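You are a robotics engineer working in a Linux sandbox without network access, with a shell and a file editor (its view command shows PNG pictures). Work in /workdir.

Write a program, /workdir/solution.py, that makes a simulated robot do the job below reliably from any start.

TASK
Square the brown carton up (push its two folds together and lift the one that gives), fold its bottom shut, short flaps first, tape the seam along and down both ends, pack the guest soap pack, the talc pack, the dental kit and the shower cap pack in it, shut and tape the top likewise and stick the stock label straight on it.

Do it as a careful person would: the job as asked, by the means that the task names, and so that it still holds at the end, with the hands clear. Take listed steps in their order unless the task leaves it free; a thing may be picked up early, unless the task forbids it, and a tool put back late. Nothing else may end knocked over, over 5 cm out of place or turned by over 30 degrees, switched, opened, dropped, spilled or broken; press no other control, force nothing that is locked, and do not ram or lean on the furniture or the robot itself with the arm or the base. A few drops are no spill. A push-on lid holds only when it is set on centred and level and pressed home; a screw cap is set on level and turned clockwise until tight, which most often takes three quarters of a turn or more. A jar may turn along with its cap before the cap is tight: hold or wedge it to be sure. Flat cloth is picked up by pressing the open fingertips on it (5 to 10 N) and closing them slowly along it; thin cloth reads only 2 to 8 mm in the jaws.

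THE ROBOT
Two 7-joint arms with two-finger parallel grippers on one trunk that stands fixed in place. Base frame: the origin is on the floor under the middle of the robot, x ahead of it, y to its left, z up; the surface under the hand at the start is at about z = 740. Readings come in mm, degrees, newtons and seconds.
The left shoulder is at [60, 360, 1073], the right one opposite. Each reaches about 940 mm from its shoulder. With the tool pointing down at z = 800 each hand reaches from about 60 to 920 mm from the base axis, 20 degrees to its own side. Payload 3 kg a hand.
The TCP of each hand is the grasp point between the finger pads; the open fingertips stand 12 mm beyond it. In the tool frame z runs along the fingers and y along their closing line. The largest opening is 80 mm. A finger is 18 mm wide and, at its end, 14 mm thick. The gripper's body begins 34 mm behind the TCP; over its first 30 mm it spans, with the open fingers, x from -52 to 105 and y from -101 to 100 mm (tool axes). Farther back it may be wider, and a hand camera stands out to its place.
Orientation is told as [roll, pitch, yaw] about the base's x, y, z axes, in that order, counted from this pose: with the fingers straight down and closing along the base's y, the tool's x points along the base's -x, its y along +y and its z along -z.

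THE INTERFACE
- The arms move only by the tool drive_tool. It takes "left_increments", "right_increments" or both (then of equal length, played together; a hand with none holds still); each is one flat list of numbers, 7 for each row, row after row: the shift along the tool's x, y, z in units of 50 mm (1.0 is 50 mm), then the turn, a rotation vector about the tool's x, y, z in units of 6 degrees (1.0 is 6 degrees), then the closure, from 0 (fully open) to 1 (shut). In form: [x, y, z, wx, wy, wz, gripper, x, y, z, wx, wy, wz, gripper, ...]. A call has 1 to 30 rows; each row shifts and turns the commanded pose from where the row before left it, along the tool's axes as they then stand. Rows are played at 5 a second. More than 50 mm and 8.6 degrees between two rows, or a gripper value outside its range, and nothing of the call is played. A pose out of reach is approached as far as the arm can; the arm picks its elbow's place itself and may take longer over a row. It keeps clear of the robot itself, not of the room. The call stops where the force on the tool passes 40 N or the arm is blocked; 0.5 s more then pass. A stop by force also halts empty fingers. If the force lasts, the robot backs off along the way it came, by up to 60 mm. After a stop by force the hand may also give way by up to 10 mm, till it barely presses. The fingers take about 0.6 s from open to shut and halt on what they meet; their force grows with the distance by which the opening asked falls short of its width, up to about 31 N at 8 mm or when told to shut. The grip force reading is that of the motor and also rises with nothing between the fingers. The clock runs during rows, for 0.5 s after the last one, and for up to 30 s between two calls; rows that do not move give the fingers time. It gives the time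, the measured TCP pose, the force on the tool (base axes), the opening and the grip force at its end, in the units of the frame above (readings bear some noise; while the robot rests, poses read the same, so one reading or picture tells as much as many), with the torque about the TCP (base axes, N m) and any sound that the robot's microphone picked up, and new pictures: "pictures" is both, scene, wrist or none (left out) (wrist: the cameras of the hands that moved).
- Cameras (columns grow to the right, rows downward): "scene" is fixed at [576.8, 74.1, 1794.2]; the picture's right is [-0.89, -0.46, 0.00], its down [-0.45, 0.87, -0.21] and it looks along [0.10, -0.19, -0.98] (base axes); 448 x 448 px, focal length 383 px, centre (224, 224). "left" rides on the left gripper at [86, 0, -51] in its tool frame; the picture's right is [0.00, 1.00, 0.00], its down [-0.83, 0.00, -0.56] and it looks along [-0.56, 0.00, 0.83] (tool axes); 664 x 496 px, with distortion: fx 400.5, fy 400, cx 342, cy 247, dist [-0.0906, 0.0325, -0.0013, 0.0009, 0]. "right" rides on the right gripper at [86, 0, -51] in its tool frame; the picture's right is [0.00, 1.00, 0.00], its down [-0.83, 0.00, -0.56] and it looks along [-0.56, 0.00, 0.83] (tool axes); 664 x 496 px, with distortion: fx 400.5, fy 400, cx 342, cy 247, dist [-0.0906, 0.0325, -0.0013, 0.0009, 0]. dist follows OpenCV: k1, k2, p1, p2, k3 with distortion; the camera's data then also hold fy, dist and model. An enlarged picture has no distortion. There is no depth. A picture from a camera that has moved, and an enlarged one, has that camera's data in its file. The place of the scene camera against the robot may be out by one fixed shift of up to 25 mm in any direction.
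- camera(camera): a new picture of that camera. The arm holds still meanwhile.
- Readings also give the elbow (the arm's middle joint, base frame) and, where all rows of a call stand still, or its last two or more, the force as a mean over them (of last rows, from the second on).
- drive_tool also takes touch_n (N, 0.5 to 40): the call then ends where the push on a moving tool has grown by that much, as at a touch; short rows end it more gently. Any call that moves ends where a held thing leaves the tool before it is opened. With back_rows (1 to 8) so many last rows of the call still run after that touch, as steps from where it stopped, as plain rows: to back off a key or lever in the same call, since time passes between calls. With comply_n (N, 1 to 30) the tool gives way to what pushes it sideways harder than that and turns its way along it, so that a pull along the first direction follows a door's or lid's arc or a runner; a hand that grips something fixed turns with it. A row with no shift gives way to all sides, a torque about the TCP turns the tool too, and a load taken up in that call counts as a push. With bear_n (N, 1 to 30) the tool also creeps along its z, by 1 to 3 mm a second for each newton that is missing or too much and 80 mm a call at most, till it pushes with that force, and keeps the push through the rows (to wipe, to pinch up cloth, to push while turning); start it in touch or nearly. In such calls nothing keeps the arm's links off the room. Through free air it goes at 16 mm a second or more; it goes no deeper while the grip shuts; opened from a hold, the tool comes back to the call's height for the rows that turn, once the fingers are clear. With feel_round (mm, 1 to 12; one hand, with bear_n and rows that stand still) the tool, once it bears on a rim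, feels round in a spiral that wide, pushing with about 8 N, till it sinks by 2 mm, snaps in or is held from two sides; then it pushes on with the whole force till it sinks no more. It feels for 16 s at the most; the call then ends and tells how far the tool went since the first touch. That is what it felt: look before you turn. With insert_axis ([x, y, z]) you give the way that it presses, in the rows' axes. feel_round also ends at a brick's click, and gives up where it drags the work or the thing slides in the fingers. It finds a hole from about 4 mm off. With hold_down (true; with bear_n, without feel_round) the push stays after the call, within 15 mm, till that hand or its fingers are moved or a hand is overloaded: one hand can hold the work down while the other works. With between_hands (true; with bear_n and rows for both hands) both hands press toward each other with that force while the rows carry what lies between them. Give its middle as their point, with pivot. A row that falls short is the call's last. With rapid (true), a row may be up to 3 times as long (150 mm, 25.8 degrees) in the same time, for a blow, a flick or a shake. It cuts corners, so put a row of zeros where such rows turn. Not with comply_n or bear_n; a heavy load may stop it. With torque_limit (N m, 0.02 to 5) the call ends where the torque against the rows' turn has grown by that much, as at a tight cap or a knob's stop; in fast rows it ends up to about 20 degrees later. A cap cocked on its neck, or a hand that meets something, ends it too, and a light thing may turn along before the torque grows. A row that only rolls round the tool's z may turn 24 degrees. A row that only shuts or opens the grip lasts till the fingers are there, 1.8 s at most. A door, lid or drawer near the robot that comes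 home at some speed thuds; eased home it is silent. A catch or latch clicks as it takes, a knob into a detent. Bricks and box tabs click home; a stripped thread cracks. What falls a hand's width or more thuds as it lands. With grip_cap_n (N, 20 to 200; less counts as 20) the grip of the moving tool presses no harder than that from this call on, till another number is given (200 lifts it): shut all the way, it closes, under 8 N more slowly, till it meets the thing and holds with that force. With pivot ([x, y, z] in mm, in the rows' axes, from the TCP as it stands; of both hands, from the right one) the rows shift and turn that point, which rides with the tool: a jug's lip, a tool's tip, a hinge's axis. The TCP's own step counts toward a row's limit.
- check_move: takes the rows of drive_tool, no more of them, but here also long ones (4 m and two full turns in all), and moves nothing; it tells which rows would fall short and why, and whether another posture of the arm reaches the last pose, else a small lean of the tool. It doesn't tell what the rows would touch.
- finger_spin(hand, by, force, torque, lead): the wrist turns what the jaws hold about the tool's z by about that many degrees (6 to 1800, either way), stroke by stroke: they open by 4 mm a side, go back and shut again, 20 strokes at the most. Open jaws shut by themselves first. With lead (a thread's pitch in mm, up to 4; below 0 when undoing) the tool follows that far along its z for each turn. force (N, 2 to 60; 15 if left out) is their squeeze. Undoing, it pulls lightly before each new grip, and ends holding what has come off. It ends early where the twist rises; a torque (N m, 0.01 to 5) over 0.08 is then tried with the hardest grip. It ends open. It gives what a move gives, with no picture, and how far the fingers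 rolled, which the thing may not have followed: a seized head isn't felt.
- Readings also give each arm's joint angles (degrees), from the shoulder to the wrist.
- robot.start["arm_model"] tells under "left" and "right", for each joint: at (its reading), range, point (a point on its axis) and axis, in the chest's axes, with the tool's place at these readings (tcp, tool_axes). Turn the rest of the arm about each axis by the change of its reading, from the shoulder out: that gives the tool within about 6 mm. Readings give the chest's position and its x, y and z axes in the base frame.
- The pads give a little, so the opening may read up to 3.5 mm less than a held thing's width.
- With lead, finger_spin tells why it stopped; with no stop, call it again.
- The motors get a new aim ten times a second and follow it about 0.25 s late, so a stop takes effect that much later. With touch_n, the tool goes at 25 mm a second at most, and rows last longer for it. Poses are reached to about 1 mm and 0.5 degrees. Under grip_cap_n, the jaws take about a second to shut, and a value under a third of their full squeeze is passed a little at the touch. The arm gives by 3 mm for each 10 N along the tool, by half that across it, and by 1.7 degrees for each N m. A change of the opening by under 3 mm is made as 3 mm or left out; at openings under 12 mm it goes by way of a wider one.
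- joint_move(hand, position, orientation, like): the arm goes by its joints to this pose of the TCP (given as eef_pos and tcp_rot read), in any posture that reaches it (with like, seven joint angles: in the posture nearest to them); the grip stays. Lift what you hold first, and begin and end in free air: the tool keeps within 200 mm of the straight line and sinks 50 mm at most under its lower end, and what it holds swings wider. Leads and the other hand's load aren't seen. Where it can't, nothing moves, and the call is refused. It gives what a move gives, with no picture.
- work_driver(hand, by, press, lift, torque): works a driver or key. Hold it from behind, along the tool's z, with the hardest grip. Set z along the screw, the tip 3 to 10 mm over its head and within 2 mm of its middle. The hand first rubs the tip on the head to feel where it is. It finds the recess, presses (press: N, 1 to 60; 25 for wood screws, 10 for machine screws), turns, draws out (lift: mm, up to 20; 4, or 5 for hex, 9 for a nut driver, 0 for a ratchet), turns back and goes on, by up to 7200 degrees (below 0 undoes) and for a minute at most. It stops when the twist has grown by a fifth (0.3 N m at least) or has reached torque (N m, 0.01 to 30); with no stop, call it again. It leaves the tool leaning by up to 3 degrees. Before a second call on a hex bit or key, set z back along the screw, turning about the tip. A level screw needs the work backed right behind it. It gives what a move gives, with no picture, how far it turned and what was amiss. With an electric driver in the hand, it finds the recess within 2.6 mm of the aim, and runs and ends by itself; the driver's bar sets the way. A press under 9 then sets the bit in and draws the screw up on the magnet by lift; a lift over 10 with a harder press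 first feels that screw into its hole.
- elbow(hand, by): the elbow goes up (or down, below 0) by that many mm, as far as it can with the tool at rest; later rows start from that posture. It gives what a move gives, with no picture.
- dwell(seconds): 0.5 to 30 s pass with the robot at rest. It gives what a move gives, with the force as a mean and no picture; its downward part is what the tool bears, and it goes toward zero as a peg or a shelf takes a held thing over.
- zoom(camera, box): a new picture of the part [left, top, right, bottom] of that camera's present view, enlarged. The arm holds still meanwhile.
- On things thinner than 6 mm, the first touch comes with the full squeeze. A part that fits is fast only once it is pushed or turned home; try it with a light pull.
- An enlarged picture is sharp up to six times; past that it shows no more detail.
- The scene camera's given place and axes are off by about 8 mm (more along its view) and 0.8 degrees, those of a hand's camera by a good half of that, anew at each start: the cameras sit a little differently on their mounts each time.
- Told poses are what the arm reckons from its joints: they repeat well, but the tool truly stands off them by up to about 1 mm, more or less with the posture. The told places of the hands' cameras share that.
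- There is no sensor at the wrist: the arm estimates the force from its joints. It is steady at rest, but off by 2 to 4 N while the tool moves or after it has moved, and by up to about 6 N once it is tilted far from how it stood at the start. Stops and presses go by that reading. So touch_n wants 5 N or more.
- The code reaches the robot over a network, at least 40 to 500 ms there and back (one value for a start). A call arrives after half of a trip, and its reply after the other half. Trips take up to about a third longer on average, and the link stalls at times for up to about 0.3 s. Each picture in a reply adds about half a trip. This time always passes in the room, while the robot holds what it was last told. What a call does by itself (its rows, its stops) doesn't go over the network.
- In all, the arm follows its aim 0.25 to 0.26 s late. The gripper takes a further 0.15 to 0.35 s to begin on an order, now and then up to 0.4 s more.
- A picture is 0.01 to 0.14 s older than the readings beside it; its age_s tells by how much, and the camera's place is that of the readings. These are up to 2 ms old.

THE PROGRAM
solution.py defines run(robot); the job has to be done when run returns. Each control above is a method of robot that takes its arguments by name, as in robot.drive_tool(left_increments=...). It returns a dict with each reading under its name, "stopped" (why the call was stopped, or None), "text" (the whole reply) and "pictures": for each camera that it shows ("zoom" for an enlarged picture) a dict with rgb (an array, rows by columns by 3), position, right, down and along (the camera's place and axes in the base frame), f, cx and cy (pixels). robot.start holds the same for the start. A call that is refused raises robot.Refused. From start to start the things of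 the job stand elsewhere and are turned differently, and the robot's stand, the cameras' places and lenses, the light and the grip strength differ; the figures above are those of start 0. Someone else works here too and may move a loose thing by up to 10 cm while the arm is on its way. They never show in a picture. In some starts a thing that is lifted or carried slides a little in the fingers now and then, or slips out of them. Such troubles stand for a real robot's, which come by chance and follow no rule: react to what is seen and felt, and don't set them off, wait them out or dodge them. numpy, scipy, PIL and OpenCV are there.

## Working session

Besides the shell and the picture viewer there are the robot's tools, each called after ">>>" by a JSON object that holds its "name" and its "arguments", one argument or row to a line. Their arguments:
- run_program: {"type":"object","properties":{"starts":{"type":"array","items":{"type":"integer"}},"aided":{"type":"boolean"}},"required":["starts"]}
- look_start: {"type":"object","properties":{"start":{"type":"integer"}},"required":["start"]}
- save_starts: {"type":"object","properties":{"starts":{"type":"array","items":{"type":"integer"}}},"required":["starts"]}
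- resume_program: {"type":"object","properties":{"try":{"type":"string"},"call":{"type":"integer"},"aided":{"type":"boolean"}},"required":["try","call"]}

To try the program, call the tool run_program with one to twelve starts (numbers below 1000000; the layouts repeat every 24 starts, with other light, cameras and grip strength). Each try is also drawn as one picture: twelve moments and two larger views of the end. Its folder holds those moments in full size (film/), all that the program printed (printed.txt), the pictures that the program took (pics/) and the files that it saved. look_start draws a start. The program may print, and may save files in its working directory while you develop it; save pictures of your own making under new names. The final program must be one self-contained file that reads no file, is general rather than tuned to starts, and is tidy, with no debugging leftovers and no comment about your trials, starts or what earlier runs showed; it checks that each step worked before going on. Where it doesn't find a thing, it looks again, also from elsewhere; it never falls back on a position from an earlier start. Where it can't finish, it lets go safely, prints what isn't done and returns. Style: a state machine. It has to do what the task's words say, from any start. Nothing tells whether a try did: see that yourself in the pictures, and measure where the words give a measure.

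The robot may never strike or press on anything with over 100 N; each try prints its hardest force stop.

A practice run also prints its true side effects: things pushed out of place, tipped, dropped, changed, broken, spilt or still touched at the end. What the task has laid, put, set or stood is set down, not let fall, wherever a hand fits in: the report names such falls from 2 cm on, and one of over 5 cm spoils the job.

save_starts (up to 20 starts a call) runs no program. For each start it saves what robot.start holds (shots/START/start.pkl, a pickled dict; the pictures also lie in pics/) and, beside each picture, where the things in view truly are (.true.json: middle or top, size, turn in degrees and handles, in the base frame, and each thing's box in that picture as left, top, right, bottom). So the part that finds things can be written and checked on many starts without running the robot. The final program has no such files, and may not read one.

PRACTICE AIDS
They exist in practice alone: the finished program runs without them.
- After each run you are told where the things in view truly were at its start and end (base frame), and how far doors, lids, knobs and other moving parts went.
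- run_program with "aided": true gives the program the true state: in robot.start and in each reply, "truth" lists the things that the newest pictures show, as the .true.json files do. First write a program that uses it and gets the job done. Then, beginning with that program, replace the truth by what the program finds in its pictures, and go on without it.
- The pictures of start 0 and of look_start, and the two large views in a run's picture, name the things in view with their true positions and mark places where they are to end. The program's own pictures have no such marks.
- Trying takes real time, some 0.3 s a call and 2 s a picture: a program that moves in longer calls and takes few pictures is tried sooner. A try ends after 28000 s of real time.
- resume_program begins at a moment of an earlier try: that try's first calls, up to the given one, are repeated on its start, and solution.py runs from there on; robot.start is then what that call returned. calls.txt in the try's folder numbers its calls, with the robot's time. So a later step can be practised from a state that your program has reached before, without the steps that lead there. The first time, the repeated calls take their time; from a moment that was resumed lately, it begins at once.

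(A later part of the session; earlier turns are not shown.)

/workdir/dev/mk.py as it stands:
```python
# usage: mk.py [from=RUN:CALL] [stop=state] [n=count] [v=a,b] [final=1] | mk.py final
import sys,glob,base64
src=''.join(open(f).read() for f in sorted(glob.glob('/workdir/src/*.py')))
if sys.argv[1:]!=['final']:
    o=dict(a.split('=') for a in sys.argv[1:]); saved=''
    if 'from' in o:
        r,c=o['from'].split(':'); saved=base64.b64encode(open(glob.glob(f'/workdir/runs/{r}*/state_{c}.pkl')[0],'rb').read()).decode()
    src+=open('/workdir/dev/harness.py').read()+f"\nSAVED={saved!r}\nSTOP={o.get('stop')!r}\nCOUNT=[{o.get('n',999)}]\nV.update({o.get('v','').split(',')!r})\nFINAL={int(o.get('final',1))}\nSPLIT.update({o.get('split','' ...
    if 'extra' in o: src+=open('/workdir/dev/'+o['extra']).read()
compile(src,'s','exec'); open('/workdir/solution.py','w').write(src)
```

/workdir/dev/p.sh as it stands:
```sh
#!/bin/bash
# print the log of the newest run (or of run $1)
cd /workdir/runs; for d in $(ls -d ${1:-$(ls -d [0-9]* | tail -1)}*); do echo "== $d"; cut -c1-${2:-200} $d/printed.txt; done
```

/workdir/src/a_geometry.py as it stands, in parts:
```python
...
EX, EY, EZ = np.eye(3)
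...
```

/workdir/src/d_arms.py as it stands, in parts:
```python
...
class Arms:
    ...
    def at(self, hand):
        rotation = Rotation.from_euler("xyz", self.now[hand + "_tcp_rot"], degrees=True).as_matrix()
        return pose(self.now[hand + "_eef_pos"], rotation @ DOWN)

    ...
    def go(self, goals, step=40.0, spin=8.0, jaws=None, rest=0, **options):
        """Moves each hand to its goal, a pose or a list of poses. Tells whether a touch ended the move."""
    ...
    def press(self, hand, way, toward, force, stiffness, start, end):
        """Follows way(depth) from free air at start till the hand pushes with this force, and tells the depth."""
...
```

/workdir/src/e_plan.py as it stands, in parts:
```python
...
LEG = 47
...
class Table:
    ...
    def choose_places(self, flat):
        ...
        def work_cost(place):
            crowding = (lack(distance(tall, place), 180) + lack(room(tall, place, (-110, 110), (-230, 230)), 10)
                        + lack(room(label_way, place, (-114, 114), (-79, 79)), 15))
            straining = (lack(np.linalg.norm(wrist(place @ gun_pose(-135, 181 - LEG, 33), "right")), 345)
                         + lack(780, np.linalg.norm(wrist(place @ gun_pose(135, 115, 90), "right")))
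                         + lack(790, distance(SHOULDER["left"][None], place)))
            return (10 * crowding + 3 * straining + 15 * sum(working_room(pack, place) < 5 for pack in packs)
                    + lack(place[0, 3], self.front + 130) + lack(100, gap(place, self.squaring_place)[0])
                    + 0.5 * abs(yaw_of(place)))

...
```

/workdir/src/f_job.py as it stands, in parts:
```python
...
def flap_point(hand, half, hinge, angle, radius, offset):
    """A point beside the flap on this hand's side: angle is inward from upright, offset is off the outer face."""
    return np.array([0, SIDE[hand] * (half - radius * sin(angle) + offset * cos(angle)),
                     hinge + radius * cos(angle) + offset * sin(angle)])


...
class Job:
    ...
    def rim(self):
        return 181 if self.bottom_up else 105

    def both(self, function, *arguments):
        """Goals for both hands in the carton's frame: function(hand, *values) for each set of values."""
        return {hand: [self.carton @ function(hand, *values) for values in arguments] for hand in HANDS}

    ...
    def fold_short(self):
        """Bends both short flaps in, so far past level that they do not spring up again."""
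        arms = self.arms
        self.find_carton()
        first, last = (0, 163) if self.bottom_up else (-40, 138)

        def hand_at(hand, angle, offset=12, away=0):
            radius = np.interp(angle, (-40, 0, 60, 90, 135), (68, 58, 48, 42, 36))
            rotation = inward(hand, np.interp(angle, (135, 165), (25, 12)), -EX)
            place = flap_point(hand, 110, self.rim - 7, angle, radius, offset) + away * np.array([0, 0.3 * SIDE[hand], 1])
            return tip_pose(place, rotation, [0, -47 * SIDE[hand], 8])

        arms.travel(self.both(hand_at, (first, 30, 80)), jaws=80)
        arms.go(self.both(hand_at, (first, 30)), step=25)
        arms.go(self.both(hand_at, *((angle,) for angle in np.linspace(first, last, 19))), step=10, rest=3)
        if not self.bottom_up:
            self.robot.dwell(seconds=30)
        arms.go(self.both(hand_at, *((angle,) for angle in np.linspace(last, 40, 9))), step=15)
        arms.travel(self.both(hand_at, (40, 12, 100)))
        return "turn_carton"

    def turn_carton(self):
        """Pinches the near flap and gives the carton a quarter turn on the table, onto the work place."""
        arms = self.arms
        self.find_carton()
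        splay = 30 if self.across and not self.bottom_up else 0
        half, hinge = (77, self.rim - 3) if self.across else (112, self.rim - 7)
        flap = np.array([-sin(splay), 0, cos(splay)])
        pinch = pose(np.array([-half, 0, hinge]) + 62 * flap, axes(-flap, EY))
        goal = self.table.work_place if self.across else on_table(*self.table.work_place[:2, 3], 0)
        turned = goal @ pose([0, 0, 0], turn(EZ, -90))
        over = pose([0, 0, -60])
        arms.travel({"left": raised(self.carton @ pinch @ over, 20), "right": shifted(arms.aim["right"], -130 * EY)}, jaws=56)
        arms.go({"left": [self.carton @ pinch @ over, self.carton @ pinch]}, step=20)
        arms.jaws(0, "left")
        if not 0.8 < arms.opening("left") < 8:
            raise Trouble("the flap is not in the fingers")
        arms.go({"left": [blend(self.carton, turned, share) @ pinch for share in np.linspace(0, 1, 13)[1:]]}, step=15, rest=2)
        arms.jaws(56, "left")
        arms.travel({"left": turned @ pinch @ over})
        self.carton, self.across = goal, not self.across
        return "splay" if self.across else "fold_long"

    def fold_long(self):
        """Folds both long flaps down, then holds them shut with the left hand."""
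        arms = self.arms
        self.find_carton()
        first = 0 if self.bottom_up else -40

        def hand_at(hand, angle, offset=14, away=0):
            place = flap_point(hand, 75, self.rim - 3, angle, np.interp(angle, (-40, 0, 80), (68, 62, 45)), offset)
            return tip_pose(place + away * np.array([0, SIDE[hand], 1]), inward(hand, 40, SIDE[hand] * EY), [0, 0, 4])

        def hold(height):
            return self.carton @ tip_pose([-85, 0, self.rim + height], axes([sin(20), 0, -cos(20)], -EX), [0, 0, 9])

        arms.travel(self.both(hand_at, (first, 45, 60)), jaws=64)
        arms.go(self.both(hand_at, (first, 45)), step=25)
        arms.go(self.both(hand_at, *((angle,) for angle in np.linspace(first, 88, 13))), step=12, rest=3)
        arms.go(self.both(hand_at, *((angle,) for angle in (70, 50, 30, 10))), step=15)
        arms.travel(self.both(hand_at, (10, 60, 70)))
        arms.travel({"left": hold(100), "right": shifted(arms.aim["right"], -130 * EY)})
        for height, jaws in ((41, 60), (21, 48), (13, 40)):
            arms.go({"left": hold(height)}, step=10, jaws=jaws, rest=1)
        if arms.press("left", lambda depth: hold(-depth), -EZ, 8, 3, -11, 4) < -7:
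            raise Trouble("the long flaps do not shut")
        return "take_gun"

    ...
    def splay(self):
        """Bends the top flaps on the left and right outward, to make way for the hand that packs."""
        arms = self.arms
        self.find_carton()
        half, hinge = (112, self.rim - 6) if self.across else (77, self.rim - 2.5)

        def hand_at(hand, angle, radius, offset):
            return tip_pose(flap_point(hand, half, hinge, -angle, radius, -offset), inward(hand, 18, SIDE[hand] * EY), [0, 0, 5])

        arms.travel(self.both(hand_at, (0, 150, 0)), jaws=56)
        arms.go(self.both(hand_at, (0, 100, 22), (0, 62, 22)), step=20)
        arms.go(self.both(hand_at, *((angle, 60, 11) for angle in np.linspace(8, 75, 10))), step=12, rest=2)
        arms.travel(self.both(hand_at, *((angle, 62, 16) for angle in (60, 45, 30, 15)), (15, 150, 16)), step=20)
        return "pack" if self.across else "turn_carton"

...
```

```bash
cd /workdir/runs; grep -l "ltf=8\|ltf=7" */printed.txt | head -20; sed -n 1,30p ../dev/e28.py | cut -c1-220; for r in $(grep -l "ltf=8" */printed.txt | tail -4 | head -1); do echo $r; cut -c1-200 $r | head -50; done
```

```text
034_start6/printed.txt
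036_start6/printed.txt
037_start6/printed.txt
038_start6/printed.txt
def run(robot):
    a=Arms(robot)
    a.go(**{h:shifted(a.aim[h],[0,SIDE[h]*60,130]) for h in HANDS})
    r=robot.joint_move(hand='left',position=[620,200,1020],orientation=[0,0,0],like=[15,10,0,115,0,55,15]); a.now=r; a.aim['left']=a.at('left'); print(r['time_s'],r['left_joint angles'])
    a.go(right=pose([600,-480,1020],DOWN))
    C=pose([582,-151,740],turn(EZ,-2)); C2=pose([600,-170,740],turn(EZ,-90))
    d=np.array([-sin(27),0,cos(27)])
    H=pose(np.array([-77,0,102.5])+64*d,axes(-d,EY))
    a.go(left=shifted(C@H,70*d+[0,0,30]),grip={'left':.3})
    a.go(left=[shifted(C@H,50*d),C@H],step=20); a.jaws('left',0); st(a,'pinched'); print(a.now['left_joint angles'])
    a.go(left=[blend(C,C2,s)@H for s in np.linspace(0,1,13)[1:]],rest=2,pictures='scene'); st(a,'turned'); flaps(a.now); print(a.now['left_joint angles'])
    a.jaws('left',56); a.go(left=a.aim['left']@pose([0,0,-70]),pictures='scene'); flaps(a.now)
    long(a,[600,-170,843],-40,(0,30,60,88))
    R=axes([sin(20),0,-cos(20)],-EX)
    hold=lambda z: pose(np.array([515,-170,z])-R@[0,0,9],R)
    a.go(left=hold(940),grip={'left':.2})
    for z,g in ((888,.25),(868,.4),(858,.5),(852,.5),(848,.5)):
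        a.go(left=hold(z),grip={'left':g},step=8,rest=2,pictures='scene'); st(a,z,['left']); flaps(a.now)
    c=truth(a.now)['brown carton']['centre']; tape(a,pose([713,-503,769],turn(EZ,5)),c[0],c[1]-77,846.5)
034_start6/printed.txt
[dental kit] t=504.0 L: p=[556.  240.5 767.2] e=[0.  0.5 0.2] F=[ 0.8 -1.7  0.5] o=34.8
[-116.9, -52.1, 129.0, 113.5, 43.4, 63.7, -30.7]
[over] t=511.8 L: p=[ 589.2 -151.7  880.7] e=[-0.8 -0.4 -1.3] F=[-2.  0.  0.] o=34.8
[down] t=514.3 L: p=[ 588.5 -151.8  831.7] e=[-1.5 -0.5 -0.3] F=[-1.3  0.2  1.5] o=34.8
[-107.5, -50.2, 149.5, 93.9, 12.2, 26.8, -137.8]
[open] t=515.8 L: p=[ 588.3 -150.8  830.8] e=[-1.7  0.5 -1.2] F=[-0.9 -0.2  1.6] o=43.8
      bbf=90.1 btf=-37.3 bw=91.6 ftf=-37 ltf=-37.8 rbf=91.8 rtf=-37.4 rw=88.4  [505.0, -150.0, 792.0] 88.0 90
      [('guest ', [588.0, -158.0, 760.0], -2.0, 1), ('talc p', [589.0, -88.0, 766.0], -2.0, 2), ('dental', [588.0, -152.0, 818.0], 178.0, 1), ('shower', [584.0, -152.0, 790.0], 178.0, 1)]
[ready] t=527.8 L: p=[581.2  68.8 861.8] e=[-0.8  1.  -0.6] F=[-0.1 -1.3 -0.2] o=79.8 R: p=[ 582.4 -369.3  862.8] e=[0.4 0.5 0.4] F=[-2.  -0.1  2.5] o=80.0
[0] t=530.7 L: p=[581.5  16.4 884.8] e=[-0.5 -0.6  0.4] F=[-0.1  1.9  0.3] o=79.8 R: p=[ 583.2 -319.1  885.6] e=[ 1.2 -0.1  1.2] F=[-1.2 -2.8  2.6] o=80.0
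      bbf=90.1 btf=-37.3 bw=91.6 ftf=-37 lbf=97.2 ltf=-0.8 lw=88.4 rbf=91.6 rtf=1.3 rw=88.4  [505.0, -150.0, 792.0] 88.0 90
[90] t=534.5 L: p=[581.2 -38.7 840.6] e=[-0.8 -1.7  2.2] F=[ 0.6 -1.8  5.9] o=80.0 R: p=[ 583.7 -263.6  840.7] e=[1.7 1.4 2.3] F=[-0.2  1.   7.8] o=80.0
      bbf=90.1 btf=-37.3 bw=91.6 ftf=-36.9 lbf=97.2 ltf=81.4 lw=88.4 rbf=91.2 rtf=82.1 rw=88.4  [505.0, -150.0, 792.0] 88.0 90
[120] t=537.1 L: p=[581.  -35.8 819.3] e=[-1.  -1.9  1.5] F=[ 0.3 -4.3  4.3] o=80.0 R: p=[ 583.2 -266.5  820.3] e=[1.2 1.6 2.5] F=[-1.9  1.5  6.6] o=80.0
      bbf=90.1 bw=91.6 fbf=90.4 ftf=-36.9 lbf=97.2 ltf=111.3 lw=88.4 rbf=91 rtf=111.7 rw=88.4  [505.0, -150.0, 792.0] 88.0 90
[130] t=539.7 L: p=[580.9 -33.5 813.5] e=[-1.1 -2.7  1.5] F=[-0.4 -4.8  4.1] o=80.0 R: p=[ 583.4 -269.2  813.9] e=[1.4 2.  1.9] F=[-1.7  1.   6.7] o=80.0
      bbf=90.1 bw=91.6 fbf=90.4 ftf=-36.9 lbf=97.2 ltf=121.6 lw=88.4 rbf=90.7 rtf=120.5 rw=88.4  [505.0, -150.0, 792.0] 88.0 90
[138] t=542.4 L: p=[581.1 -29.9 810. ] e=[-0.9 -2.1  1.3] F=[ 0.4 -4.6  3. ] o=80.0 R: p=[ 583.4 -272.2  810.4] e=[1.4 2.  1.7] F=[-1.9  1.   4.9] o=80.0
      bbf=90 bw=91.6 fbf=90.4 ftf=-36.9 lbf=97.2 ltf=128.8 lw=88.4 rbf=90.5 rtf=128.2 rw=88.4  [505.0, -150.0, 792.0] 88.0 90
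      btf=-37.3 bw=91.6 ftf=-36.9 lbf=97.2 ltf=72.9 lw=88.4 rbf=90.3 rtf=72.6 rw=88.4  [505.0, -150.0, 792.0] 88.0 90
[pinched] t=558.3 L: p=[ 561.7  199.8 1050.8] e=[ 1.7 -0.2  0.8] F=[-0.2  0.1  0.2] o=79.8 R: p=[ 468. -146.  894.] e=[1.4 1.  0.4] F=[-1.6 -0.4  3.3] o=3.2
     TEXT right hand out of reach, approached as far as the arm can: row 3 (row 3: joint 6, 7 at its end (1 is at the shoulder); short by 18.0 mm and 8.0 degrees)
     SHORT right 164 77 [-81.4, -31.2, 98.4, 160.4, -42.8, -32.5, -208.5]
[turned] t=559.6 L: p=[ 561.8  199.5 1050.8] e=[ 1.8 -0.5  0.8] F=[-0.3 -0.7 -0.1] o=79.8 R: p=[ 474.4 -180.4  894.7] e=[0. 0. 0.] F=[-2.3  1.3  1.7] o=3.2
     TEXT right hand out of reach, approached as far as the arm can: row 2 (row 2: the arm would meet the robot's body; short by 32.0 mm and 0.0 degrees)
     SHORT right 32 0 [-64.8, -29.8, 80.0, 164.0, -51.6, -29.3, -202.9]
      btf=-37.3 bw=91.6 fbf=90.3 ftf=-36.3 lbf=97.1 ltf=72.8 lw=88.4 rbf=90 rtf=72.5 rw=88.4  [511.0, -174.0, 792.0] 103.0 90
     TEXT right hand out of reach, approached as far as the arm can: row 4 (row 4: joint 6, 7 at its end (1 is at the shoulder); short by 11.0 mm and 8.0 degrees)
     SHORT right 189 135 [-80.3, -25.9, 83.5, 153.4, -79.2, -32.8, -208.8]
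[in] t=564.0 L: p=[ 568.6  160.  1037.9] e=[0. 0. 0.] F=[-1.1 -1.1 -0.1] o=63.8 R: p=[ 474.1 -205.5  935.7] e=[0. 0. 0.] F=[-2.8 -0.4  2.9] o=64.2
     TEXT right hand out of reach, approached as far as the arm can: row 11 (row 11: joint 5, 7 at its end (1 is at the shoulder); short by 9.0 mm and 7.0 degrees)
     SHORT right 69 73 [-37.6, 25.6, 42.1, 118.4, -162.7, -27.0, -209.4]
[0] t=568.0 L: p=[585.7  53.9 962.8] e=[0. 0. 0.] F=[-0.6 -1.5 -1.1] o=63.8 R: p=[ 533.7 -246.7  918.2] e=[0. 0. 0.] F=[-3.5 -3.2  5.1] o=64.2
      btf=-37.3 bw=91.6 fbf=90.3 ftf=-43.9 lbf=97.1 ltf=72.8 lw=88.4 rbf=90 rtf=72.4 rw=88.4  [563.0, -192.0, 792.0] 124.0 90
     TEXT right hand out of reach, approached as far as the arm can: row 1 (row 1: joint 5, 7 at its end (1 is at the shoulder); short by 5.0 mm and 6.0 degrees)
     SHORT right 70 73 [-38.1, 25.8, 42.5, 118.4, -162.4, -27.0, -209.7]
[30] t=569.0 L: p=[587.1  43.9 958.7] e=[0. 0. 0.] F=[-0.8 -1.4 -0.3] o=63.8 R: p=[ 533.8 -246.4  918.6] e=[0. 0. 0.] F=[-2.4 -2.9  4.5] o=64.2
      btf=-37.3 bw=91.6 fbf=90.3 ftf=-43.4 lbf=97.1 ltf=72.8 lw=88.4 rbf=90 rtf=72.4 rw=88.4  [563.0, -191.0, 792.0] 124.0 90
     TEXT right hand out of reach, approached as far as the arm can: row 1 (row 1: joint 5, 7 at its end (1 is at the shoulder); short by 5.0 mm and 5.0 degrees)
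     SHORT right 82 73 [-38.4, 26.2, 43.0, 118.1, -162.7, -27.2, -209.7]
[60] t=570.1 L: p=[588.   32.2 953.8] e=[0. 0. 0.] F=[ 0.4 -0.9  0.1] o=63.8 R: p=[ 534.6 -245.2  919.1] e=[0. 0. 0.] F=[-3.4 -2.1  5.3] o=64.0
      btf=-37.3 bw=91.6 fbf=90.3 ftf=-42.8 lbf=97 ltf=72.8 lw=88.4 rbf=90 rtf=72.4 rw=88.4  [563.0, -190.0, 792.0] 124.0 90
     TEXT right hand out of reach, approached as far as the arm can: row 1 (row 1: joint 5, 7 at its end (1 is at the shoulder); short by 5.0 mm and 5.0 degrees)
     SHORT right 96 73 [-38.2, 26.2, 42.9, 118.0, -162.7, -27.2, -209.5]
[88] t=571.2 L: p=[587.9  21.5 949.2] e=[0. 0. 0.] F=[-0.3  0.7 -0.1] o=63.8 R: p=[ 535.1 -244.1  919.3] e=[0. 0. 0.] F=[-2.  -2.   3.9] o=64.2
      btf=-37.3 bw=91.6 fbf=90.3 ftf=-42.9 lbf=97 ltf=72.7 lw=88.4 rbf=90 rtf=72.4 rw=88.4  [564.0, -190.0, 792.0] 124.0 90
     TEXT right hand out of reach, approached as far as the arm can: row 1 (row 1: joint 5, 7 at its end (1 is at the shoulder); short by 7.0 mm and 6.0 degrees)
     SHORT right 69 73 [-38.4, 26.4, 43.2, 117.9, -162.6, -27.1, -209.5]
[back] t=572.2 L: p=[589.6   7.9 944. ] e=[0. 0. 0.] F=[-0.9 -0.2  0. ] o=63.8 R: p=[ 535.7 -242.8  919.8] e=[0. 0. 0.] F=[-0.7 -2.4  4. ] o=64.2
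      btf=-37.3 bw=91.6 fbf=90.3 ftf=-42.4 lbf=97 ltf=72.7 lw=88.4 rbf=90 rtf=72.4 rw=88.4  [564.0, -189.0, 792.0] 125.0 90
```

```bash
cd /workdir/runs; cut -c1-170 038_start6/printed.txt | sed -n 1,32p; grep -n "dwell" ../dev/e*.py | cut -c1-200 | head
```

```text
631.7 [14.1, 8.8, 2.0, 115.2, -0.5, 56.0, 16.3]
[pinched] t=640.5 L: p=[ 476.3 -147.2  900.2] e=[0.3 0.1 0.7] F=[-1.   0.7  1.3] o=3.2 R: p=[ 601.5 -478.9 1020.6] e=[1.5 1.1 0.6] F=[-0.9  0.3  2.4] o=80.0
[40.9, 26.9, 12.4, 112.4, -51.3, 33.5, 1.1]
[turned] t=644.0 L: p=[600.5 -63.2 900.5] e=[0.5 0.7 1. ] F=[-0.7 -1.2 -0.1] o=3.2 R: p=[ 601.5 -479.  1020.6] e=[1.5 1.  0.6] F=[-0.3  0.1  2.6] o=80.0
      bbf=90 btf=-37.2 bw=91.6 fbf=90 ftf=-27.3 ltf=85.9 lw=88.4 rbf=89.7 rtf=83.9 rw=88.4  [599.0, -93.0, 792.0] 1.0 90
[-19.2, 54.0, 60.2, 105.9, -37.6, 33.2, -126.9]
      bbf=90 btf=-37.2 bw=91.6 fbf=90 ftf=-27.8 ltf=85.9 lw=88.4 rbf=89.7 rtf=83.9 rw=88.4  [599.0, -93.0, 792.0] 1.0 90
[in] t=651.0 L: p=[600.4  -4.4 881.5] e=[ 0.4  0.2 -0.6] F=[-0.1 -1.1  0.1] o=64.0 R: p=[ 601.1 -334.3  880.9] e=[ 1.1  1.1 -1.2] F=[-1.1 -0.4  1.3] o=64.0
[0] t=654.1 L: p=[600.3 -77.2 908.8] e=[0.3 1.2 0.7] F=[-0.3  1.5 -0.7] o=64.0 R: p=[ 601.2 -261.5  907.5] e=[ 1.2  0.1 -0.6] F=[-0.7 -3.5  1.3] o=64.0
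      bbf=90 btf=1.2 bw=91.6 fbf=90 ftf=1.3 ltf=85.8 lw=88.4 rbf=89.7 rtf=83.9 rw=88.4  [600.0, -93.0, 793.0] 0.0 90
[30] t=656.7 L: p=[ 601.  -107.1  902.3] e=[1.  1.  1.1] F=[0.1 3.6 0.7] o=64.0 R: p=[ 601.2 -232.7  901.7] e=[ 1.2 -0.8  0.5] F=[-3.8 -4.1  5.2] o=64.0
      bbf=90 btf=26.7 bw=90.8 fbf=90 ftf=32 ltf=85.9 lw=89.2 rbf=89.7 rtf=85.1 rw=89.2  [601.0, -89.0, 793.0] 0.0 90
[60] t=659.3 L: p=[ 601.4 -126.7  885.2] e=[1.4 1.4 2.4] F=[-0.6  4.5  3.5] o=64.0 R: p=[ 601.4 -212.2  884.4] e=[ 1.4 -0.3  1.6] F=[-2.  -3.9  9.5] o=64.0
      btf=53.5 bw=90.8 fbf=90 ftf=57 ltf=87.9 lw=89.2 rtf=87.7 rw=89.2  [601.0, -90.0, 793.0] 0.0 90
[88] t=661.9 L: p=[ 601.  -136.6  865.4] e=[1.  0.3 3.8] F=[-0.6  2.6  5.1] o=63.8 R: p=[ 601.5 -203.2  863.3] e=[ 1.5 -0.1  1.7] F=[-2.7 -1.4  8.9] o=63.8
      btf=85.6 bw=90.8 fbf=90 ftf=83.5 ltf=89.4 lw=89.2 rtf=89.5 rw=89.2  [601.0, -90.0, 792.0] 0.0 90
[back] t=664.5 L: p=[600.  -87.7 898.9] e=[ 0.  -0.4  1.2] F=[-0.9 -1.8  0. ] o=64.0 R: p=[ 600.5 -252.   896.7] e=[ 0.5  0.7 -1. ] F=[-0.8  0.1  1.5] o=64.0
      bbf=90 btf=43.7 bw=90.8 fbf=90 ftf=42.6 ltf=87 lw=89.2 rtf=87 rw=89.2  [601.0, -90.0, 792.0] 0.0 90
[888] t=672.2 L: p=[ 512.7 -170.7  898.1] e=[ 0.8 -0.7  1.6] F=[-0.9 -0.6  4.8] o=60.0
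      bbf=90 btf=44.2 bw=90.8 fbf=90 ftf=55.8 ltf=87.9 lw=89.2 rtf=87.1 rw=89.2  [603.0, -87.0, 792.0] -2.0 90
[868] t=674.0 L: p=[ 512.8 -171.2  880.6] e=[ 0.9 -1.2  4.1] F=[-0.2 -0.8  9.1] o=48.0
      btf=63.3 bw=90.8 fbf=90 ftf=71.2 ltf=88.7 lw=89.2 rtf=88.3 rw=89.2  [602.0, -87.0, 792.0] -1.0 90
[858] t=675.6 L: p=[ 512.9 -170.9  871.5] e=[ 1.  -0.9  5. ] F=[-0.8 -0.4 11.2] o=39.5
      btf=75.3 bw=90.8 fbf=90 ftf=79.4 ltf=89.1 lw=89.2 rtf=88.9 rw=89.2  [602.0, -87.0, 792.0] -1.0 90
[852] t=677.0 L: p=[ 512.7 -170.6  865.4] e=[ 0.8 -0.6  4.9] F=[-0.7 -0.2 11.7] o=39.2
      btf=82.1 bw=90.8 fbf=90 ftf=84.4 ltf=89.4 lw=89.2 rtf=89.3 rw=89.2  [602.0, -87.0, 792.0] -1.0 90
[848] t=678.4 L: p=[ 512.8 -171.   862.1] e=[ 0.9 -1.   5.6] F=[-0.6 -0.1 11.8] o=39.2
      btf=86.3 bw=90.8 fbf=90 ftf=87.5 ltf=89.6 lw=89.2 rtf=89.5 rw=89.2  [602.0, -87.0, 792.0] -1.0 90
[grasp] t=686.2 L: p=[ 512.6 -170.9  861. ] e=[ 0.7 -0.9  4.5] F=[-0.2 -0.6 10.4] o=39.5 R: p=[ 682.7 -523.4  771.1] e=[ 0.1 -0.2  0.1] F=[-1.9  0.3  3.2] o=22.0
      near F=[-1.3  0.1 -4.5] Ty=0.11 e=[ 1.6  0.6 -3.7] o=22.0 LF=[-0.3 -0.4  9.6] 
     TEXT heard: rip
        on F=[ 3.3  1.2 -5.1] Ty=-0.52 e=[ 3.   1.1 -3. ] o=22.0 LF=[-0.5 -0.4  9.7] 
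../dev/e12.py:18:    robot.dwell(seconds=10); flaps(robot.camera(camera='scene'))
../dev/e15.py:16:    robot.dwell(seconds=30); flaps(robot.camera(camera='scene'))
../dev/e2.py:26:    robot.dwell(seconds=10); cst(robot.camera(camera='scene'))
../dev/e27.py:18:        for i in range(w): robot.dwell(seconds=30)
../dev/e27.py:21:    for i in range(3): robot.dwell(seconds=20); flaps(robot.camera(camera='scene'))
../dev/e3.py:27:    robot.dwell(seconds=10); cst(robot.camera(camera='scene'))
../dev/e5.py:26:    robot.dwell(seconds=10); cst(robot.camera(camera='scene'))
../dev/e9.py:18:    robot.dwell(seconds=20); wall(robot.camera(camera='scene'))
```

```bash
cd /workdir/runs; cat ../dev/e27.py | cut -c1-200; cut -c1-150 037_start6/printed.txt | head -40
```

```text
def run(robot):
    a=Arms(robot)
    O=np.array([582,-151,839.])
    def hand(h,ang,off=12):
        rho=np.interp(ang,[-40,0,60,90,135],[68,58,48,42,36])
        n=-EY*SIDE[h]
        t=np.interp(ang,[135,165],[25,12])
        R=axes(n*sin(t)-EZ*cos(t),-EX)
        tip=np.array([0,47*np.sign(R[:,1]@n),8])
        p=O-110*n+rho*(n*sin(ang)+EZ*cos(ang))+off*(-n*cos(ang)+EZ*sin(ang))
        return pose(p-R@tip,R)
    for h in HANDS: a.aim[h]=hand(h,138)
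    def to(x,y,**o): a.go(**{h:[hand(h,s) for s in np.linspace(x,y,7)[1:]] for h in HANDS},step=10,rest=2,pictures='scene'); st(a,y); flaps(a.now)
    to(138,144); to(144,149)
    for w in (1,1,2,4):
        to(149,65)
        to(65,149)
        for i in range(w): robot.dwell(seconds=30)
        print('held',w*30)
    to(149,65)
    for i in range(3): robot.dwell(seconds=20); flaps(robot.camera(camera='scene'))
[144] t=545.0 L: p=[581.1 -27.1 808.5] e=[-0.9 -2.   1. ] F=[-0.8 -4.5  2.8] o=80.0 R: p=[ 583.2 -275.6  808.6] e=[1.2 1.3 1.1] F=[-2.   3.5  3.8] o=8
      bbf=90 bw=91.6 fbf=90.4 ftf=-36.9 lbf=97.2 ltf=135.9 lw=88.4 rbf=90.1 rtf=134.2 rw=88.4  [505.0, -150.0, 792.0] 88.0 90
[149] t=547.5 L: p=[581.  -24.8 808.2] e=[-1.  -2.   1.6] F=[-1.  -5.4  3.4] o=80.0 R: p=[ 583.3 -278.   808. ] e=[1.3 1.2 1.4] F=[-1.2  3.4  3.8] o=8
      bbf=90 bw=91.6 fbf=90.3 ftf=-36.9 lbf=97.2 ltf=141 lw=88.4 rbf=90 rtf=138.3 rw=88.4  [505.0, -150.0, 792.0] 88.0 90
[65] t=550.3 L: p=[581.1 -32.8 856.6] e=[-0.9 -0.3 -0.5] F=[ 0.3 -0.5 -1.5] o=79.8 R: p=[ 582.7 -269.1  858. ] e=[0.7 0.4 0.9] F=[-1.8 -0.6  1.2] o=80
      bbf=90 btf=-37.3 bw=91.6 ftf=-36.9 lbf=97.2 ltf=81.8 lw=88.4 rbf=90 rtf=80.9 rw=88.4  [505.0, -150.0, 792.0] 88.0 90
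[149] t=553.1 L: p=[581.5 -23.9 808.6] e=[-0.5 -1.1  2. ] F=[-1.7 -5.8  4.7] o=80.0 R: p=[ 583.  -278.   808.6] e=[1.  1.2 2. ] F=[-1.5  2.3  4. ] o=8
      bbf=90 bw=91.6 fbf=90.3 ftf=-36.9 lbf=97.2 ltf=140.7 lw=88.4 rbf=90 rtf=138.4 rw=88.4  [505.0, -150.0, 792.0] 88.0 90
held 30
[65] t=586.6 L: p=[581.2 -32.6 857. ] e=[-0.8 -0.1 -0.1] F=[-0.7 -1.1 -1.5] o=79.8 R: p=[ 583.2 -269.2  857.5] e=[1.2 0.3 0.4] F=[-0.6  0.1  0.5] o=80
      bbf=90 btf=-37.3 bw=91.6 ftf=-36.9 lbf=97.1 ltf=85.8 lw=88.4 rbf=89.8 rtf=84 rw=88.4  [505.0, -150.0, 792.0] 88.0 90
[149] t=589.4 L: p=[581.5 -24.1 808.5] e=[-0.5 -1.3  1.9] F=[-0.6 -5.7  3.9] o=80.0 R: p=[ 583.2 -279.   808.3] e=[1.2 0.2 1.7] F=[-1.5  2.   5.1] o=8
      bbf=90 bw=91.6 fbf=90.1 ftf=-36.9 lbf=97.1 ltf=141.8 lw=88.4 rbf=89.8 rtf=138.6 rw=88.4  [505.0, -150.0, 792.0] 88.0 90
held 30
[65] t=622.9 L: p=[581.2 -32.6 857.5] e=[-0.8 -0.1  0.4] F=[-0.6 -2.  -1.1] o=79.8 R: p=[ 583.3 -269.7  857.7] e=[ 1.3 -0.2  0.6] F=[-2.3 -1.   1.5] o
      bbf=90 btf=-37.2 bw=91.6 ftf=-36.8 lbf=97.1 ltf=85.9 lw=88.4 rbf=89.7 rtf=84 rw=88.4  [505.0, -150.0, 792.0] 88.0 90
[149] t=625.7 L: p=[581.2 -24.  808.5] e=[-0.8 -1.2  1.9] F=[ 0.2 -5.4  2.8] o=80.0 R: p=[ 583.1 -278.7  808.3] e=[1.1 0.5 1.7] F=[-2.   2.4  4.8] o=8
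      bbf=90 bw=91.6 fbf=90 ftf=-36.8 lbf=97.1 ltf=141.9 lw=88.4 rbf=89.7 rtf=138.7 rw=88.4  [505.0, -149.0, 792.0] 88.0 90
held 60
[65] t=689.9 L: p=[581.3 -32.6 857. ] e=[-0.7 -0.1 -0.1] F=[-1.2 -1.8 -1.3] o=79.8 R: p=[ 583.2 -269.4  857.9] e=[1.2 0.1 0.8] F=[-1.1  0.6  0.8] o=80
      bbf=90 btf=-37.2 bw=91.6 ftf=-36.8 lbf=97.1 ltf=86.1 lw=88.4 rbf=89.7 rtf=84 rw=88.4  [505.0, -149.0, 792.0] 88.0 90
[149] t=692.7 L: p=[581.3 -23.6 808.3] e=[-0.7 -0.8  1.7] F=[-0.3 -4.4  3.8] o=80.0 R: p=[ 583.4 -278.8  808.4] e=[1.4 0.4 1.8] F=[-2.7  2.4  3.1] o=8
      bbf=90 bw=91.6 fbf=90 ftf=-36.8 lbf=97 ltf=141.9 lw=88.4 rbf=89.7 rtf=138.7 rw=88.4  [505.0, -149.0, 792.0] 88.0 90
held 120
[65] t=818.3 L: p=[581.4 -32.8 856.8] e=[-0.6 -0.3 -0.3] F=[-0.6 -1.5 -1.2] o=79.8 R: p=[ 583.2 -269.3  858. ] e=[1.2 0.2 0.9] F=[-1.7  0.4  0.9] o=80
      bbf=90 btf=-37 bw=91.6 ftf=-36.6 lbf=96.9 ltf=86.1 lw=88.4 rbf=89.7 rtf=84 rw=88.4  [505.0, -149.0, 792.0] 88.0 90
      bbf=90 btf=-37 bw=91.6 ftf=-36.6 lbf=96.9 ltf=86.1 lw=88.4 rbf=89.7 rtf=84 rw=88.4  [505.0, -149.0, 792.0] 88.0 90
      bbf=90 btf=-37 bw=91.6 ftf=-36.6 lbf=96.9 ltf=86.1 lw=88.4 rbf=89.7 rtf=84 rw=88.4  [505.0, -149.0, 792.0] 88.0 90
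      bbf=90 btf=-37 bw=91.6 ftf=-36.6 lbf=96.9 ltf=86.1 lw=88.4 rbf=89.7 rtf=84 rw=88.4  [505.0, -149.0, 792.0] 88.0 90
```

```bash
cd /workdir; python3 - <<'E'
p='src/f_job.py'; s=open(p).read()
def rep(a,b,n=1):
    global s
    assert s.count(a)>=1,a
    s=s.replace(a,b)
rep("return 181 if self.bottom_up else 105","return 179 if self.bottom_up else 105")
rep("first, last = (0, 163) if self.bottom_up else (-40, 138)","first = 0 if self.bottom_up else -40")
rep("place = flap_point(hand, 110, self.rim - 7, angle","place = flap_point(hand, 110, self.rim - 6, angle")
rep("""np.linspace(first, last, 19))), step=10, rest=3)
        if not self.bottom_up:
            self.robot.dwell(seconds=30)
        arms.go(self.both(hand_at, *((angle,) for angle in np.linspace(last, 40, 9))), step=15)""","""np.linspace(first, 151, 19))), step=10, rest=3)
        self.robot.dwell(seconds=30)
        arms.go(self.both(hand_at, *((angle,) for angle in np.linspace(151, 40, 9))), step=15)""")
rep("(77, self.rim - 3) if self.across else (112, self.rim - 7)","(77, self.rim - 2) if self.across else (112, self.rim - 6)")
rep("flap_point(hand, 75, self.rim - 3, angle","flap_point(hand, 75, self.rim - 2, angle")
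rep("""        arms.go(self.both(hand_at, *((angle,) for angle in np.linspace(first, 88, 13))), step=12, rest=3)
""","""        arms.go(self.both(hand_at, (first,), (first / 2,), (0,), (15,)), step=10, rest=1)
        arms.go(self.both(hand_at, *((angle,) for angle in range(17, 46, 2))), rest=1)
        arms.go(self.both(hand_at, *((angle,) for angle in range(52, 89, 6))), step=12, rest=3)
""")
rep("""        for height, jaws in ((41, 60), (21, 48), (13, 40)):
            arms.go({"left": hold(height)}, step=10, jaws=jaws, rest=1)
        if arms.press("left", lambda depth: hold(-depth), -EZ, 8, 3, -11, 4) < -7:
""","""        for height, jaws in ((43, 60), (23, 48), (13, 40), (0, 40)):
            arms.go({"left": hold(height)}, step=8, jaws=jaws, rest=2)
        if arms.at("left")[2, 3] > hold(10)[2, 3]:
""")
rep("(77, self.rim - 2.5)","(77, self.rim - 2)")
open(p,'w').write(s)
p='src/e_plan.py'; s=open(p).read()
rep("181 - LEG","179 - LEG")
open(p,'w').write(s)
E
python3 dev/mk.py from=055:63 stop=put_gun_back v=fold_long,take_gun,tape
```

```text
(no output)
```

>>> {"name": "resume_program", "arguments": {
  "try": "055_start6",
  "call": 63,
  "aided": true
}}

```text
start 6: the program ran to its end; ended at 323 s after 73 calls; force stops 0; side effects: gc gun is still touched; picture: runs/058_start6/film.png
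truly, at the start (base frame, mm): brown carton middle [594.0, -94.0, 742.0], turned -78.0 degrees; guest soap pack middle [638.0, 109.0, 756.0], turned 29.0 degrees; brown carton inside top [551.0, -104.0, 818.0], turned -78.0 degrees; talc pack middle [518.0, 127.0, 757.0], turned -121.0 degrees; dental kit middle [556.0, 240.0, 754.0], turned -16.0 degrees; shower cap pack middle [693.0, 293.0, 754.0], turned 89.0 degrees; stock label middle [818.0, 93.0, 815.0], turned -61.0 degrees; brown carton back bottom flap middle [538.0, -259.0, 751.0], turned to 0.0 degrees (shut 90.0, open 0.0); brown carton back wall middle [625.0, -241.0, 751.0], turned to 178.0 degrees (shut 90.0, open 0.0); brown carton front bottom flap middle [508.0, -113.0, 742.0], turned to 0.0 degrees (shut 90.0, open 0.0); brown carton left bottom flap middle [504.0, -78.0, 748.0], turned to 0.0 degrees (shut 90.0, open 0.0); brown carton left wall middle [587.0, -60.0, 748.0], turned to 2.0 degrees (shut 90.0, open 0.0); brown carton back top flap middle [712.0, -223.0, 751.0], turned to 0.0 degrees (shut 90.0, open 0.0); brown carton front top flap middle [681.0, -76.0, 742.0], turned to 0.0 degrees (shut 90.0, open 0.0); brown carton left top flap middle [670.0, -43.0, 748.0], turned to 0.0 degrees (shut 90.0, open 0.0); blue tape gun middle [701.0, -497.0, 769.0], turned 4.0 degrees
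truly, at the end (base frame, mm): brown carton middle [637.0, -104.0, 866.0], turned -175.0 degrees; brown carton inside top [644.0, -180.0, 911.0], turned -175.0 degrees; talc pack middle [518.0, 127.0, 757.0], turned -121.0 degrees; dental kit middle [556.0, 240.0, 754.0], turned -16.0 degrees; stock label middle [818.0, 93.0, 815.0], turned -61.0 degrees; blue tape gun middle [538.0, -350.0, 1161.0], turned 5.0 degrees; brown carton front bottom flap middle [640.0, -142.0, 917.0], turned to 90.3 degrees (shut 90.0, open 0.0); brown carton left bottom flap middle [714.0, -173.0, 913.0], turned to 90.0 degrees (shut 90.0, open 0.0); brown carton right bottom flap middle [568.0, -189.0, 913.0], turned to 90.0 degrees (shut 90.0, open 0.0); brown carton back bottom flap middle [641.0, -219.0, 917.0], turned to 90.1 degrees (shut 90.0, open 0.0); brown carton left wall middle [752.0, -171.0, 866.0], turned to 87.7 degrees (shut 90.0, open 0.0); brown carton front top flap middle [637.0, -105.0, 778.0], turned to 0.9 degrees (shut 90.0, open 0.0); brown carton right wall middle [529.0, -191.0, 866.0], turned to 87.7 degrees (shut 90.0, open 0.0); label feeder middle [840.0, 106.0, 777.0], turned -61.0 degrees; brown carton left top flap middle [752.0, -171.0, 782.0], turned to 0.0 degrees (shut 90.0, open 0.0); brown carton back wall middle [645.0, -257.0, 866.0], turned to 92.3 degrees (shut 90.0, open 0.0)
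truly, parts that move: brown carton back bottom flap turns from 90 (shut) to 0 (open) degrees: 0 at the start, 0 to 90.3 on the way, 90.1 at the end; brown carton back wall turns from 90 (shut) to 0 (open) degrees: 178 at the start, 45 to 178 on the way, 92.3 at the end; brown carton front bottom flap turns from 90 (shut) to 0 (open) degrees: 0 at the start, -0.2 to 90.3 on the way, 90.3 at the end; brown carton left bottom flap turns from 90 (shut) to 0 (open) degrees: 0 at the start, 0 to 143.3 on the way, 90 at the end; brown carton left wall turns from 90 (shut) to 0 (open) degrees: 2 at the start, 2 to 135.1 on the way, 87.7 at the end; brown carton back top flap turns from 90 (shut) to 0 (open) degrees: 0 at the start, 0 to 1.2 on the way, 0.6 at the end; brown carton front top flap turns from 90 (shut) to 0 (open) degrees: 0 at the start, 0 to 1.1 on the way, 0.9 at the end; brown carton left top flap turns from 90 (shut) to 0 (open) degrees: 0 at the start, 0 to 0 on the way, 0 at the end
ip 
    #107 R p=[ 788. -172. 1072.] e=[ 1.1 -0.9  0.5] F=[ 2.7 -0.9 -6. ] o=22.5 rip 
    #108 R p=[ 745. -176. 1116.] e=[-0.1 -0.8  1.3] F=[-1.4 -0.7 -5.2] o=22.0  
    #109 R p=[ 745. -176. 1114.] e=[-0.4 -0.7  0.7] F=[-1.4 -0.4 -5. ] o=22.0  
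    #110 R p=[ 746. -175. 1109.] e=[-0.  -0.6  1. ] F=[-1.9 -0.8 -4.1] o=22.0  
    #111 R p=[ 745. -175. 1106.] e=[-0.3 -0.1  2.1] F=[-2.3  0.   0.5] o=22.0 rip 
    #112 R p=[ 746. -175. 1106.] e=[ 0.2 -0.3  4.5] F=[-2.7  0.3  5.6] o=22.0  
    #113 R p=[ 673. -182. 1106.] e=[ 0.1 -0.9  4.6] F=[0.3 0.1 5.6] o=22.0 rip, rip 
    #114 L p=[ 657. -120.  945.] e=[ 0.5  1.4 -0.7] F=[-0.1  0.3 -0.4] o=80.0  
    #115 L p=[ 656. -121.  940.] e=[ 0.1  0.7 -0.4] F=[-0.3 -0.9  0. ] o=80.0  
    #116 L p=[ 656. -121.  938.] e=[ 0.   0.9 -0.6] F=[-0.4 -1.3  0.6] o=80.0  
    #117 L p=[ 656. -121.  935.] e=[-0.1  0.8 -0.1] F=[-0.3 -1.3  0.8] o=80.0  
    #118 L p=[ 656. -121.  934.] e=[0.  1.1 0.7] F=[-0.7 -1.2  3.6] o=80.0  
    #119 L p=[ 656. -121.  934.] e=[0.  1.1 2.5] F=[-1.  -1.3  6.2] o=80.0  
    #120 L p=[ 656. -121.  934.] e=[0.1 1.1 3.6] F=[-1.3 -1.2  8.1] o=80.0  
    #121 L p=[ 656. -121.  934.] e=[0.1 1.1 4.6] F=[-1.6 -1.1  9.9] o=80.0  
    #122 L p=[ 656. -121.  933.] e=[0.1 1.1 5.5] F=[-1.9 -0.9 11.7] o=80.0  
    #123 R p=[ 466. -197. 1089.] e=[-0.1 -0.4  2.9] F=[-0.9  0.1  1.5] o=22.0 rip, rip, rip, rip 
    #124 R p=[ 378. -204. 1022.] e=[-0.5  0.1  2. ] F=[-2.3  0.7 -4.2] o=22.0  
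    #125 R p=[ 380. -204. 1021.] e=[-0.1  0.4  1.8] F=[-2.2  0.6 -4.9] o=22.0  
    #126 R p=[ 384. -203. 1022.] e=[-0.4  0.1  2. ] F=[-1.5  0.3 -4.2] o=22.0  
    #127 R p=[ 388. -203. 1021.] e=[-0.8  0.4  1.9] F=[-2.2 -0.4 -4.8] o=22.0 rip 
    #128 R p=[ 391. -203. 1021.] e=[-1.7  0.2  1.8] F=[-7.9 -0.9 -3.7] o=22.0 rip 
    #129 R p=[ 392. -202.  995.] e=[-1.2  0.5  1.9] F=[-6.5 -0.  -2.7] o=22.0 rip 
    #130 R p=[ 408. -202. 1010.] e=[-0.8 -0.1  2. ] F=[-5.7 -0.1 -5.4] o=22.0  
    #131 R p=[ 417. -201. 1017.] e=[-1.1  0.1  1.4] F=[-4.7 -0.4 -4.2] o=22.0  
    #132 R p=[ 428. -200. 1024.] e=[-0.9  0.5  1.5] F=[-5.5 -0.5 -5. ] o=22.0 snap 
    #133 R p=[ 401. -202. 1024.] e=[-0.2  0.   2. ] F=[-1.  -0.5 -4.8] o=22.0  
    #134 L p=[ 656.   49. 1037.] e=[-0.1  1.1 -0.8] F=[ 0.1 -1.3 -0.7] o=80.0  
    #135 R p=[ 512. -354. 1184.] e=[ 0.2 -0.4  1.1] F=[-2.  -0.4 -5.2] o=22.0  
STOP at put_gun_back 135
END 135 322.6
bbf=90.1 fbf=90.3 ftf=0.9 lbf=90 ltf=0 lw=87.7 rbf=90 rtf=-0 rw=87.7  C=[637.0, -104.0, 866.0] -175.0 tilt 90
```

```bash
cd /workdir; dev/p.sh 058 170 | head -42; ls runs/058_start6/film
```

```text
== 058_start6
[fold_short] call 63 t=132
    carton [ 611.5 -168.5] 1.4 s=0.58 | bbf=0 btf=0.1 bw=90.8 fbf=0.1 ftf=0.3 lbf=0 ltf=0 lw=89.2 rbf=-0 rtf=-0 rw=89.2  C=[533.0, -164.0, 866.0] -90.0 tilt 90
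[turn_carton] call 73 t=186
    carton [ 611.5 -171.5] 1.3 s=0.58 | bbf=0 btf=0.6 bw=90.3 fbf=0.1 ftf=0.5 lbf=87 ltf=0 lw=89.7 rbf=86.6 rtf=-0 rw=89.7  C=[533.0, -168.0, 866.0] -90.0 tilt 90
[fold_long] call 82 t=203
    #83 L p=[ 619.   25. 1056.] e=[ 1.   0.2 -0.3] F=[ 0.3 -2.1  1.2] o=80.0 R p=[ 654. -385. 1056.] e=[-0.1  0.5 -0.2] F=[-2.  -1.1  1.3] o=80.0  
    carton [ 639.7 -181.2] 4.6 s=0.60 | bbf=0 btf=0.7 bw=92.6 fbf=0 ftf=0.5 lbf=86.9 ltf=0 lw=87.4 rtf=-0 rw=87.4  C=[635.0, -104.0, 866.0] -175.0 tilt 90
    #86 L p=[ 625.    0. 1042.] e=[ 0.2 -0.6  0.3] F=[-0.3 -2.1 -0.3] o=64.0 R p=[ 654. -364. 1042.] e=[-0.3 -0.8  0.4] F=[-0.1 -0.9  0.1] o=64.0  
    #87 L p=[629. -59. 982.] e=[-0.7 -0.4  0.2] F=[-0.6 -1.6  0.2] o=64.0 R p=[ 649. -303.  982.] e=[-0.5  0.6  0.2] F=[-0.6 -0.3  0.2] o=64.0  
    #88 L p=[ 634. -103.  981.] e=[0.2 2.5 0.3] F=[-1.9  6.3 -0.4] o=64.2 R p=[ 646. -259.  981.] e=[ 0.  -2.5  0.9] F=[ 0.5 -6.7 -0.1] o=64.0  
    #89 L p=[ 636. -129.  968.] e=[-0.   1.6  1. ] F=[-2.8  5.2  3.1] o=64.0 R p=[ 644. -234.  969.] e=[ 0.5 -3.1  2.4] F=[ 1.9 -7.8  3.1] o=64.0  
    #90 L p=[ 637. -146.  939.] e=[-0.   1.7  3.6] F=[-0.5  3.1  6.5] o=64.0 R p=[ 643. -216.  939.] e=[ 0.3 -1.5  3.5] F=[ 0.8 -3.8  8. ] o=64.0  
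    #91 L p=[ 633. -101.  982.] e=[-0.7 -0.7  0. ] F=[-1.5 -1.5 -0.8] o=64.0 R p=[ 646. -262.  982.] e=[-0.7  0.3  0.6] F=[-1.5  0.7  0.7] o=64.0  
    #92 L p=[ 624.   14. 1059.] e=[-0.4 -0.1 -0. ] F=[ 0.1 -1.7 -1.3] o=64.0 R p=[ 655. -377. 1060.] e=[-0.4  0.   0.2] F=[-1.8  0.3 -0.1] o=64.0  
    #93 L p=[ 552. -188. 1028.] e=[-0.2  0.3  0.6] F=[-1.1  0.   0.2] o=64.0 R p=[ 654. -506. 1061.] e=[-0.5  0.7  1.2] F=[-0.9 -0.2  0.9] o=64.0  
    #94 L p=[ 552. -188.  972.] e=[0.6 0.2 1.3] F=[-1.4  0.5  5.1] o=60.0  
    #95 L p=[ 552. -188.  953.] e=[ 0.2 -0.   2.7] F=[0.  0.2 7.7] o=47.5  
    #96 L p=[ 552. -189.  945.] e=[-0.  -0.9  4.9] F=[-0.1 -0.1 10.2] o=40.0  
    #97 L p=[ 552. -189.  933.] e=[ 0.1 -0.8  5.8] F=[-0.6 -0.7 10.9] o=39.5  
[take_gun] call 97 t=234
    #98 R p=[ 671. -518.  921.] e=[-0.2 -0.6  0. ] F=[-0.8 -0.3  1.1] o=80.0  
    #100 R p=[ 674. -517.  810.] e=[ 0.5 -0.2 -0.5] F=[-1.   0.   2.4] o=56.0  
    #101 R p=[ 673. -517.  771.] e=[-0.1 -0.3  0. ] F=[-1.2  0.   2. ] o=56.0  
    #102 R p=[ 674. -517.  771.] e=[ 0.2 -0.1 -0.2] F=[-0.8 -0.2  1.1] o=22.0  
    #103 R p=[ 672. -517. 1021.] e=[-0.8  0.  -0.3] F=[-1.   1.2 -3.7] o=22.0  
[tape] call 103 t=248
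    #104 R p=[ 812. -168. 1046.] e=[-0.1  1.5  0.6] F=[-1.9 -1.4 -5. ] o=22.0  
    #105 R p=[ 802. -171. 1045.] e=[ 0.  -0.8  0.3] F=[-2.  -0.3 -4.2] o=22.0  
    #106 R p=[ 788. -173. 1046.] e=[ 1.6 -1.2  1.4] F=[ 4.1 -0.1 -4.9] o=22.2 rip 
    #107 R p=[ 788. -172. 1072.] e=[ 1.1 -0.9  0.5] F=[ 2.7 -0.9 -6. ] o=22.5 rip 
    #108 R p=[ 745. -176. 1116.] e=[-0.1 -0.8  1.3] F=[-1.4 -0.7 -5.2] o=22.0  
    #109 R p=[ 745. -176. 1114.] e=[-0.4 -0.7  0.7] F=[-1.4 -0.4 -5. ] o=22.0  
    #110 R p=[ 746. -175. 1109.] e=[-0.  -0.6  1. ] F=[-1.9 -0.8 -4.1] o=22.0  
    #111 R p=[ 745. -175. 1106.] e=[-0.3 -0.1  2.1] F=[-2.3  0.   0.5] o=22.0 rip 
    #112 R p=[ 746. -175. 1106.] e=[ 0.2 -0.3  4.5] F=[-2.7  0.3  5.6] o=22.0  
    #113 R p=[ 673. -182. 1106.] e=[ 0.1 -0.9  4.6] F=[0.3 0.1 5.6] o=22.0 rip, rip 
    #114 L p=[ 657. -120.  945.] e=[ 0.5  1.4 -0.7] F=[-0.1  0.3 -0.4] o=80.0  
    #115 L p=[ 656. -121.  940.] e=[ 0.1  0.7 -0.4] F=[-0.3 -0.9  0. ] o=80.0  
    #116 L p=[ 656. -121.  938.] e=[ 0.   0.9 -0.6] F=[-0.4 -1.3  0.6] o=80.0  
    #117 L p=[ 656. -121.  935.] e=[-0.1  0.8 -0.1] F=[-0.3 -1.3  0.8] o=80.0  
    #118 L p=[ 656. -121.  934.] e=[0.  1.1 0.7] F=[-0.7 -1.2  3.6] o=80.0  
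00_51s.png
01_63s.png
02_86s.png
03_97s.png
04_111s.png
05_139s.png
06_182s.png
07_219s.png
08_245s.png
09_274s.png
10_323s.png
11_323s.png
```

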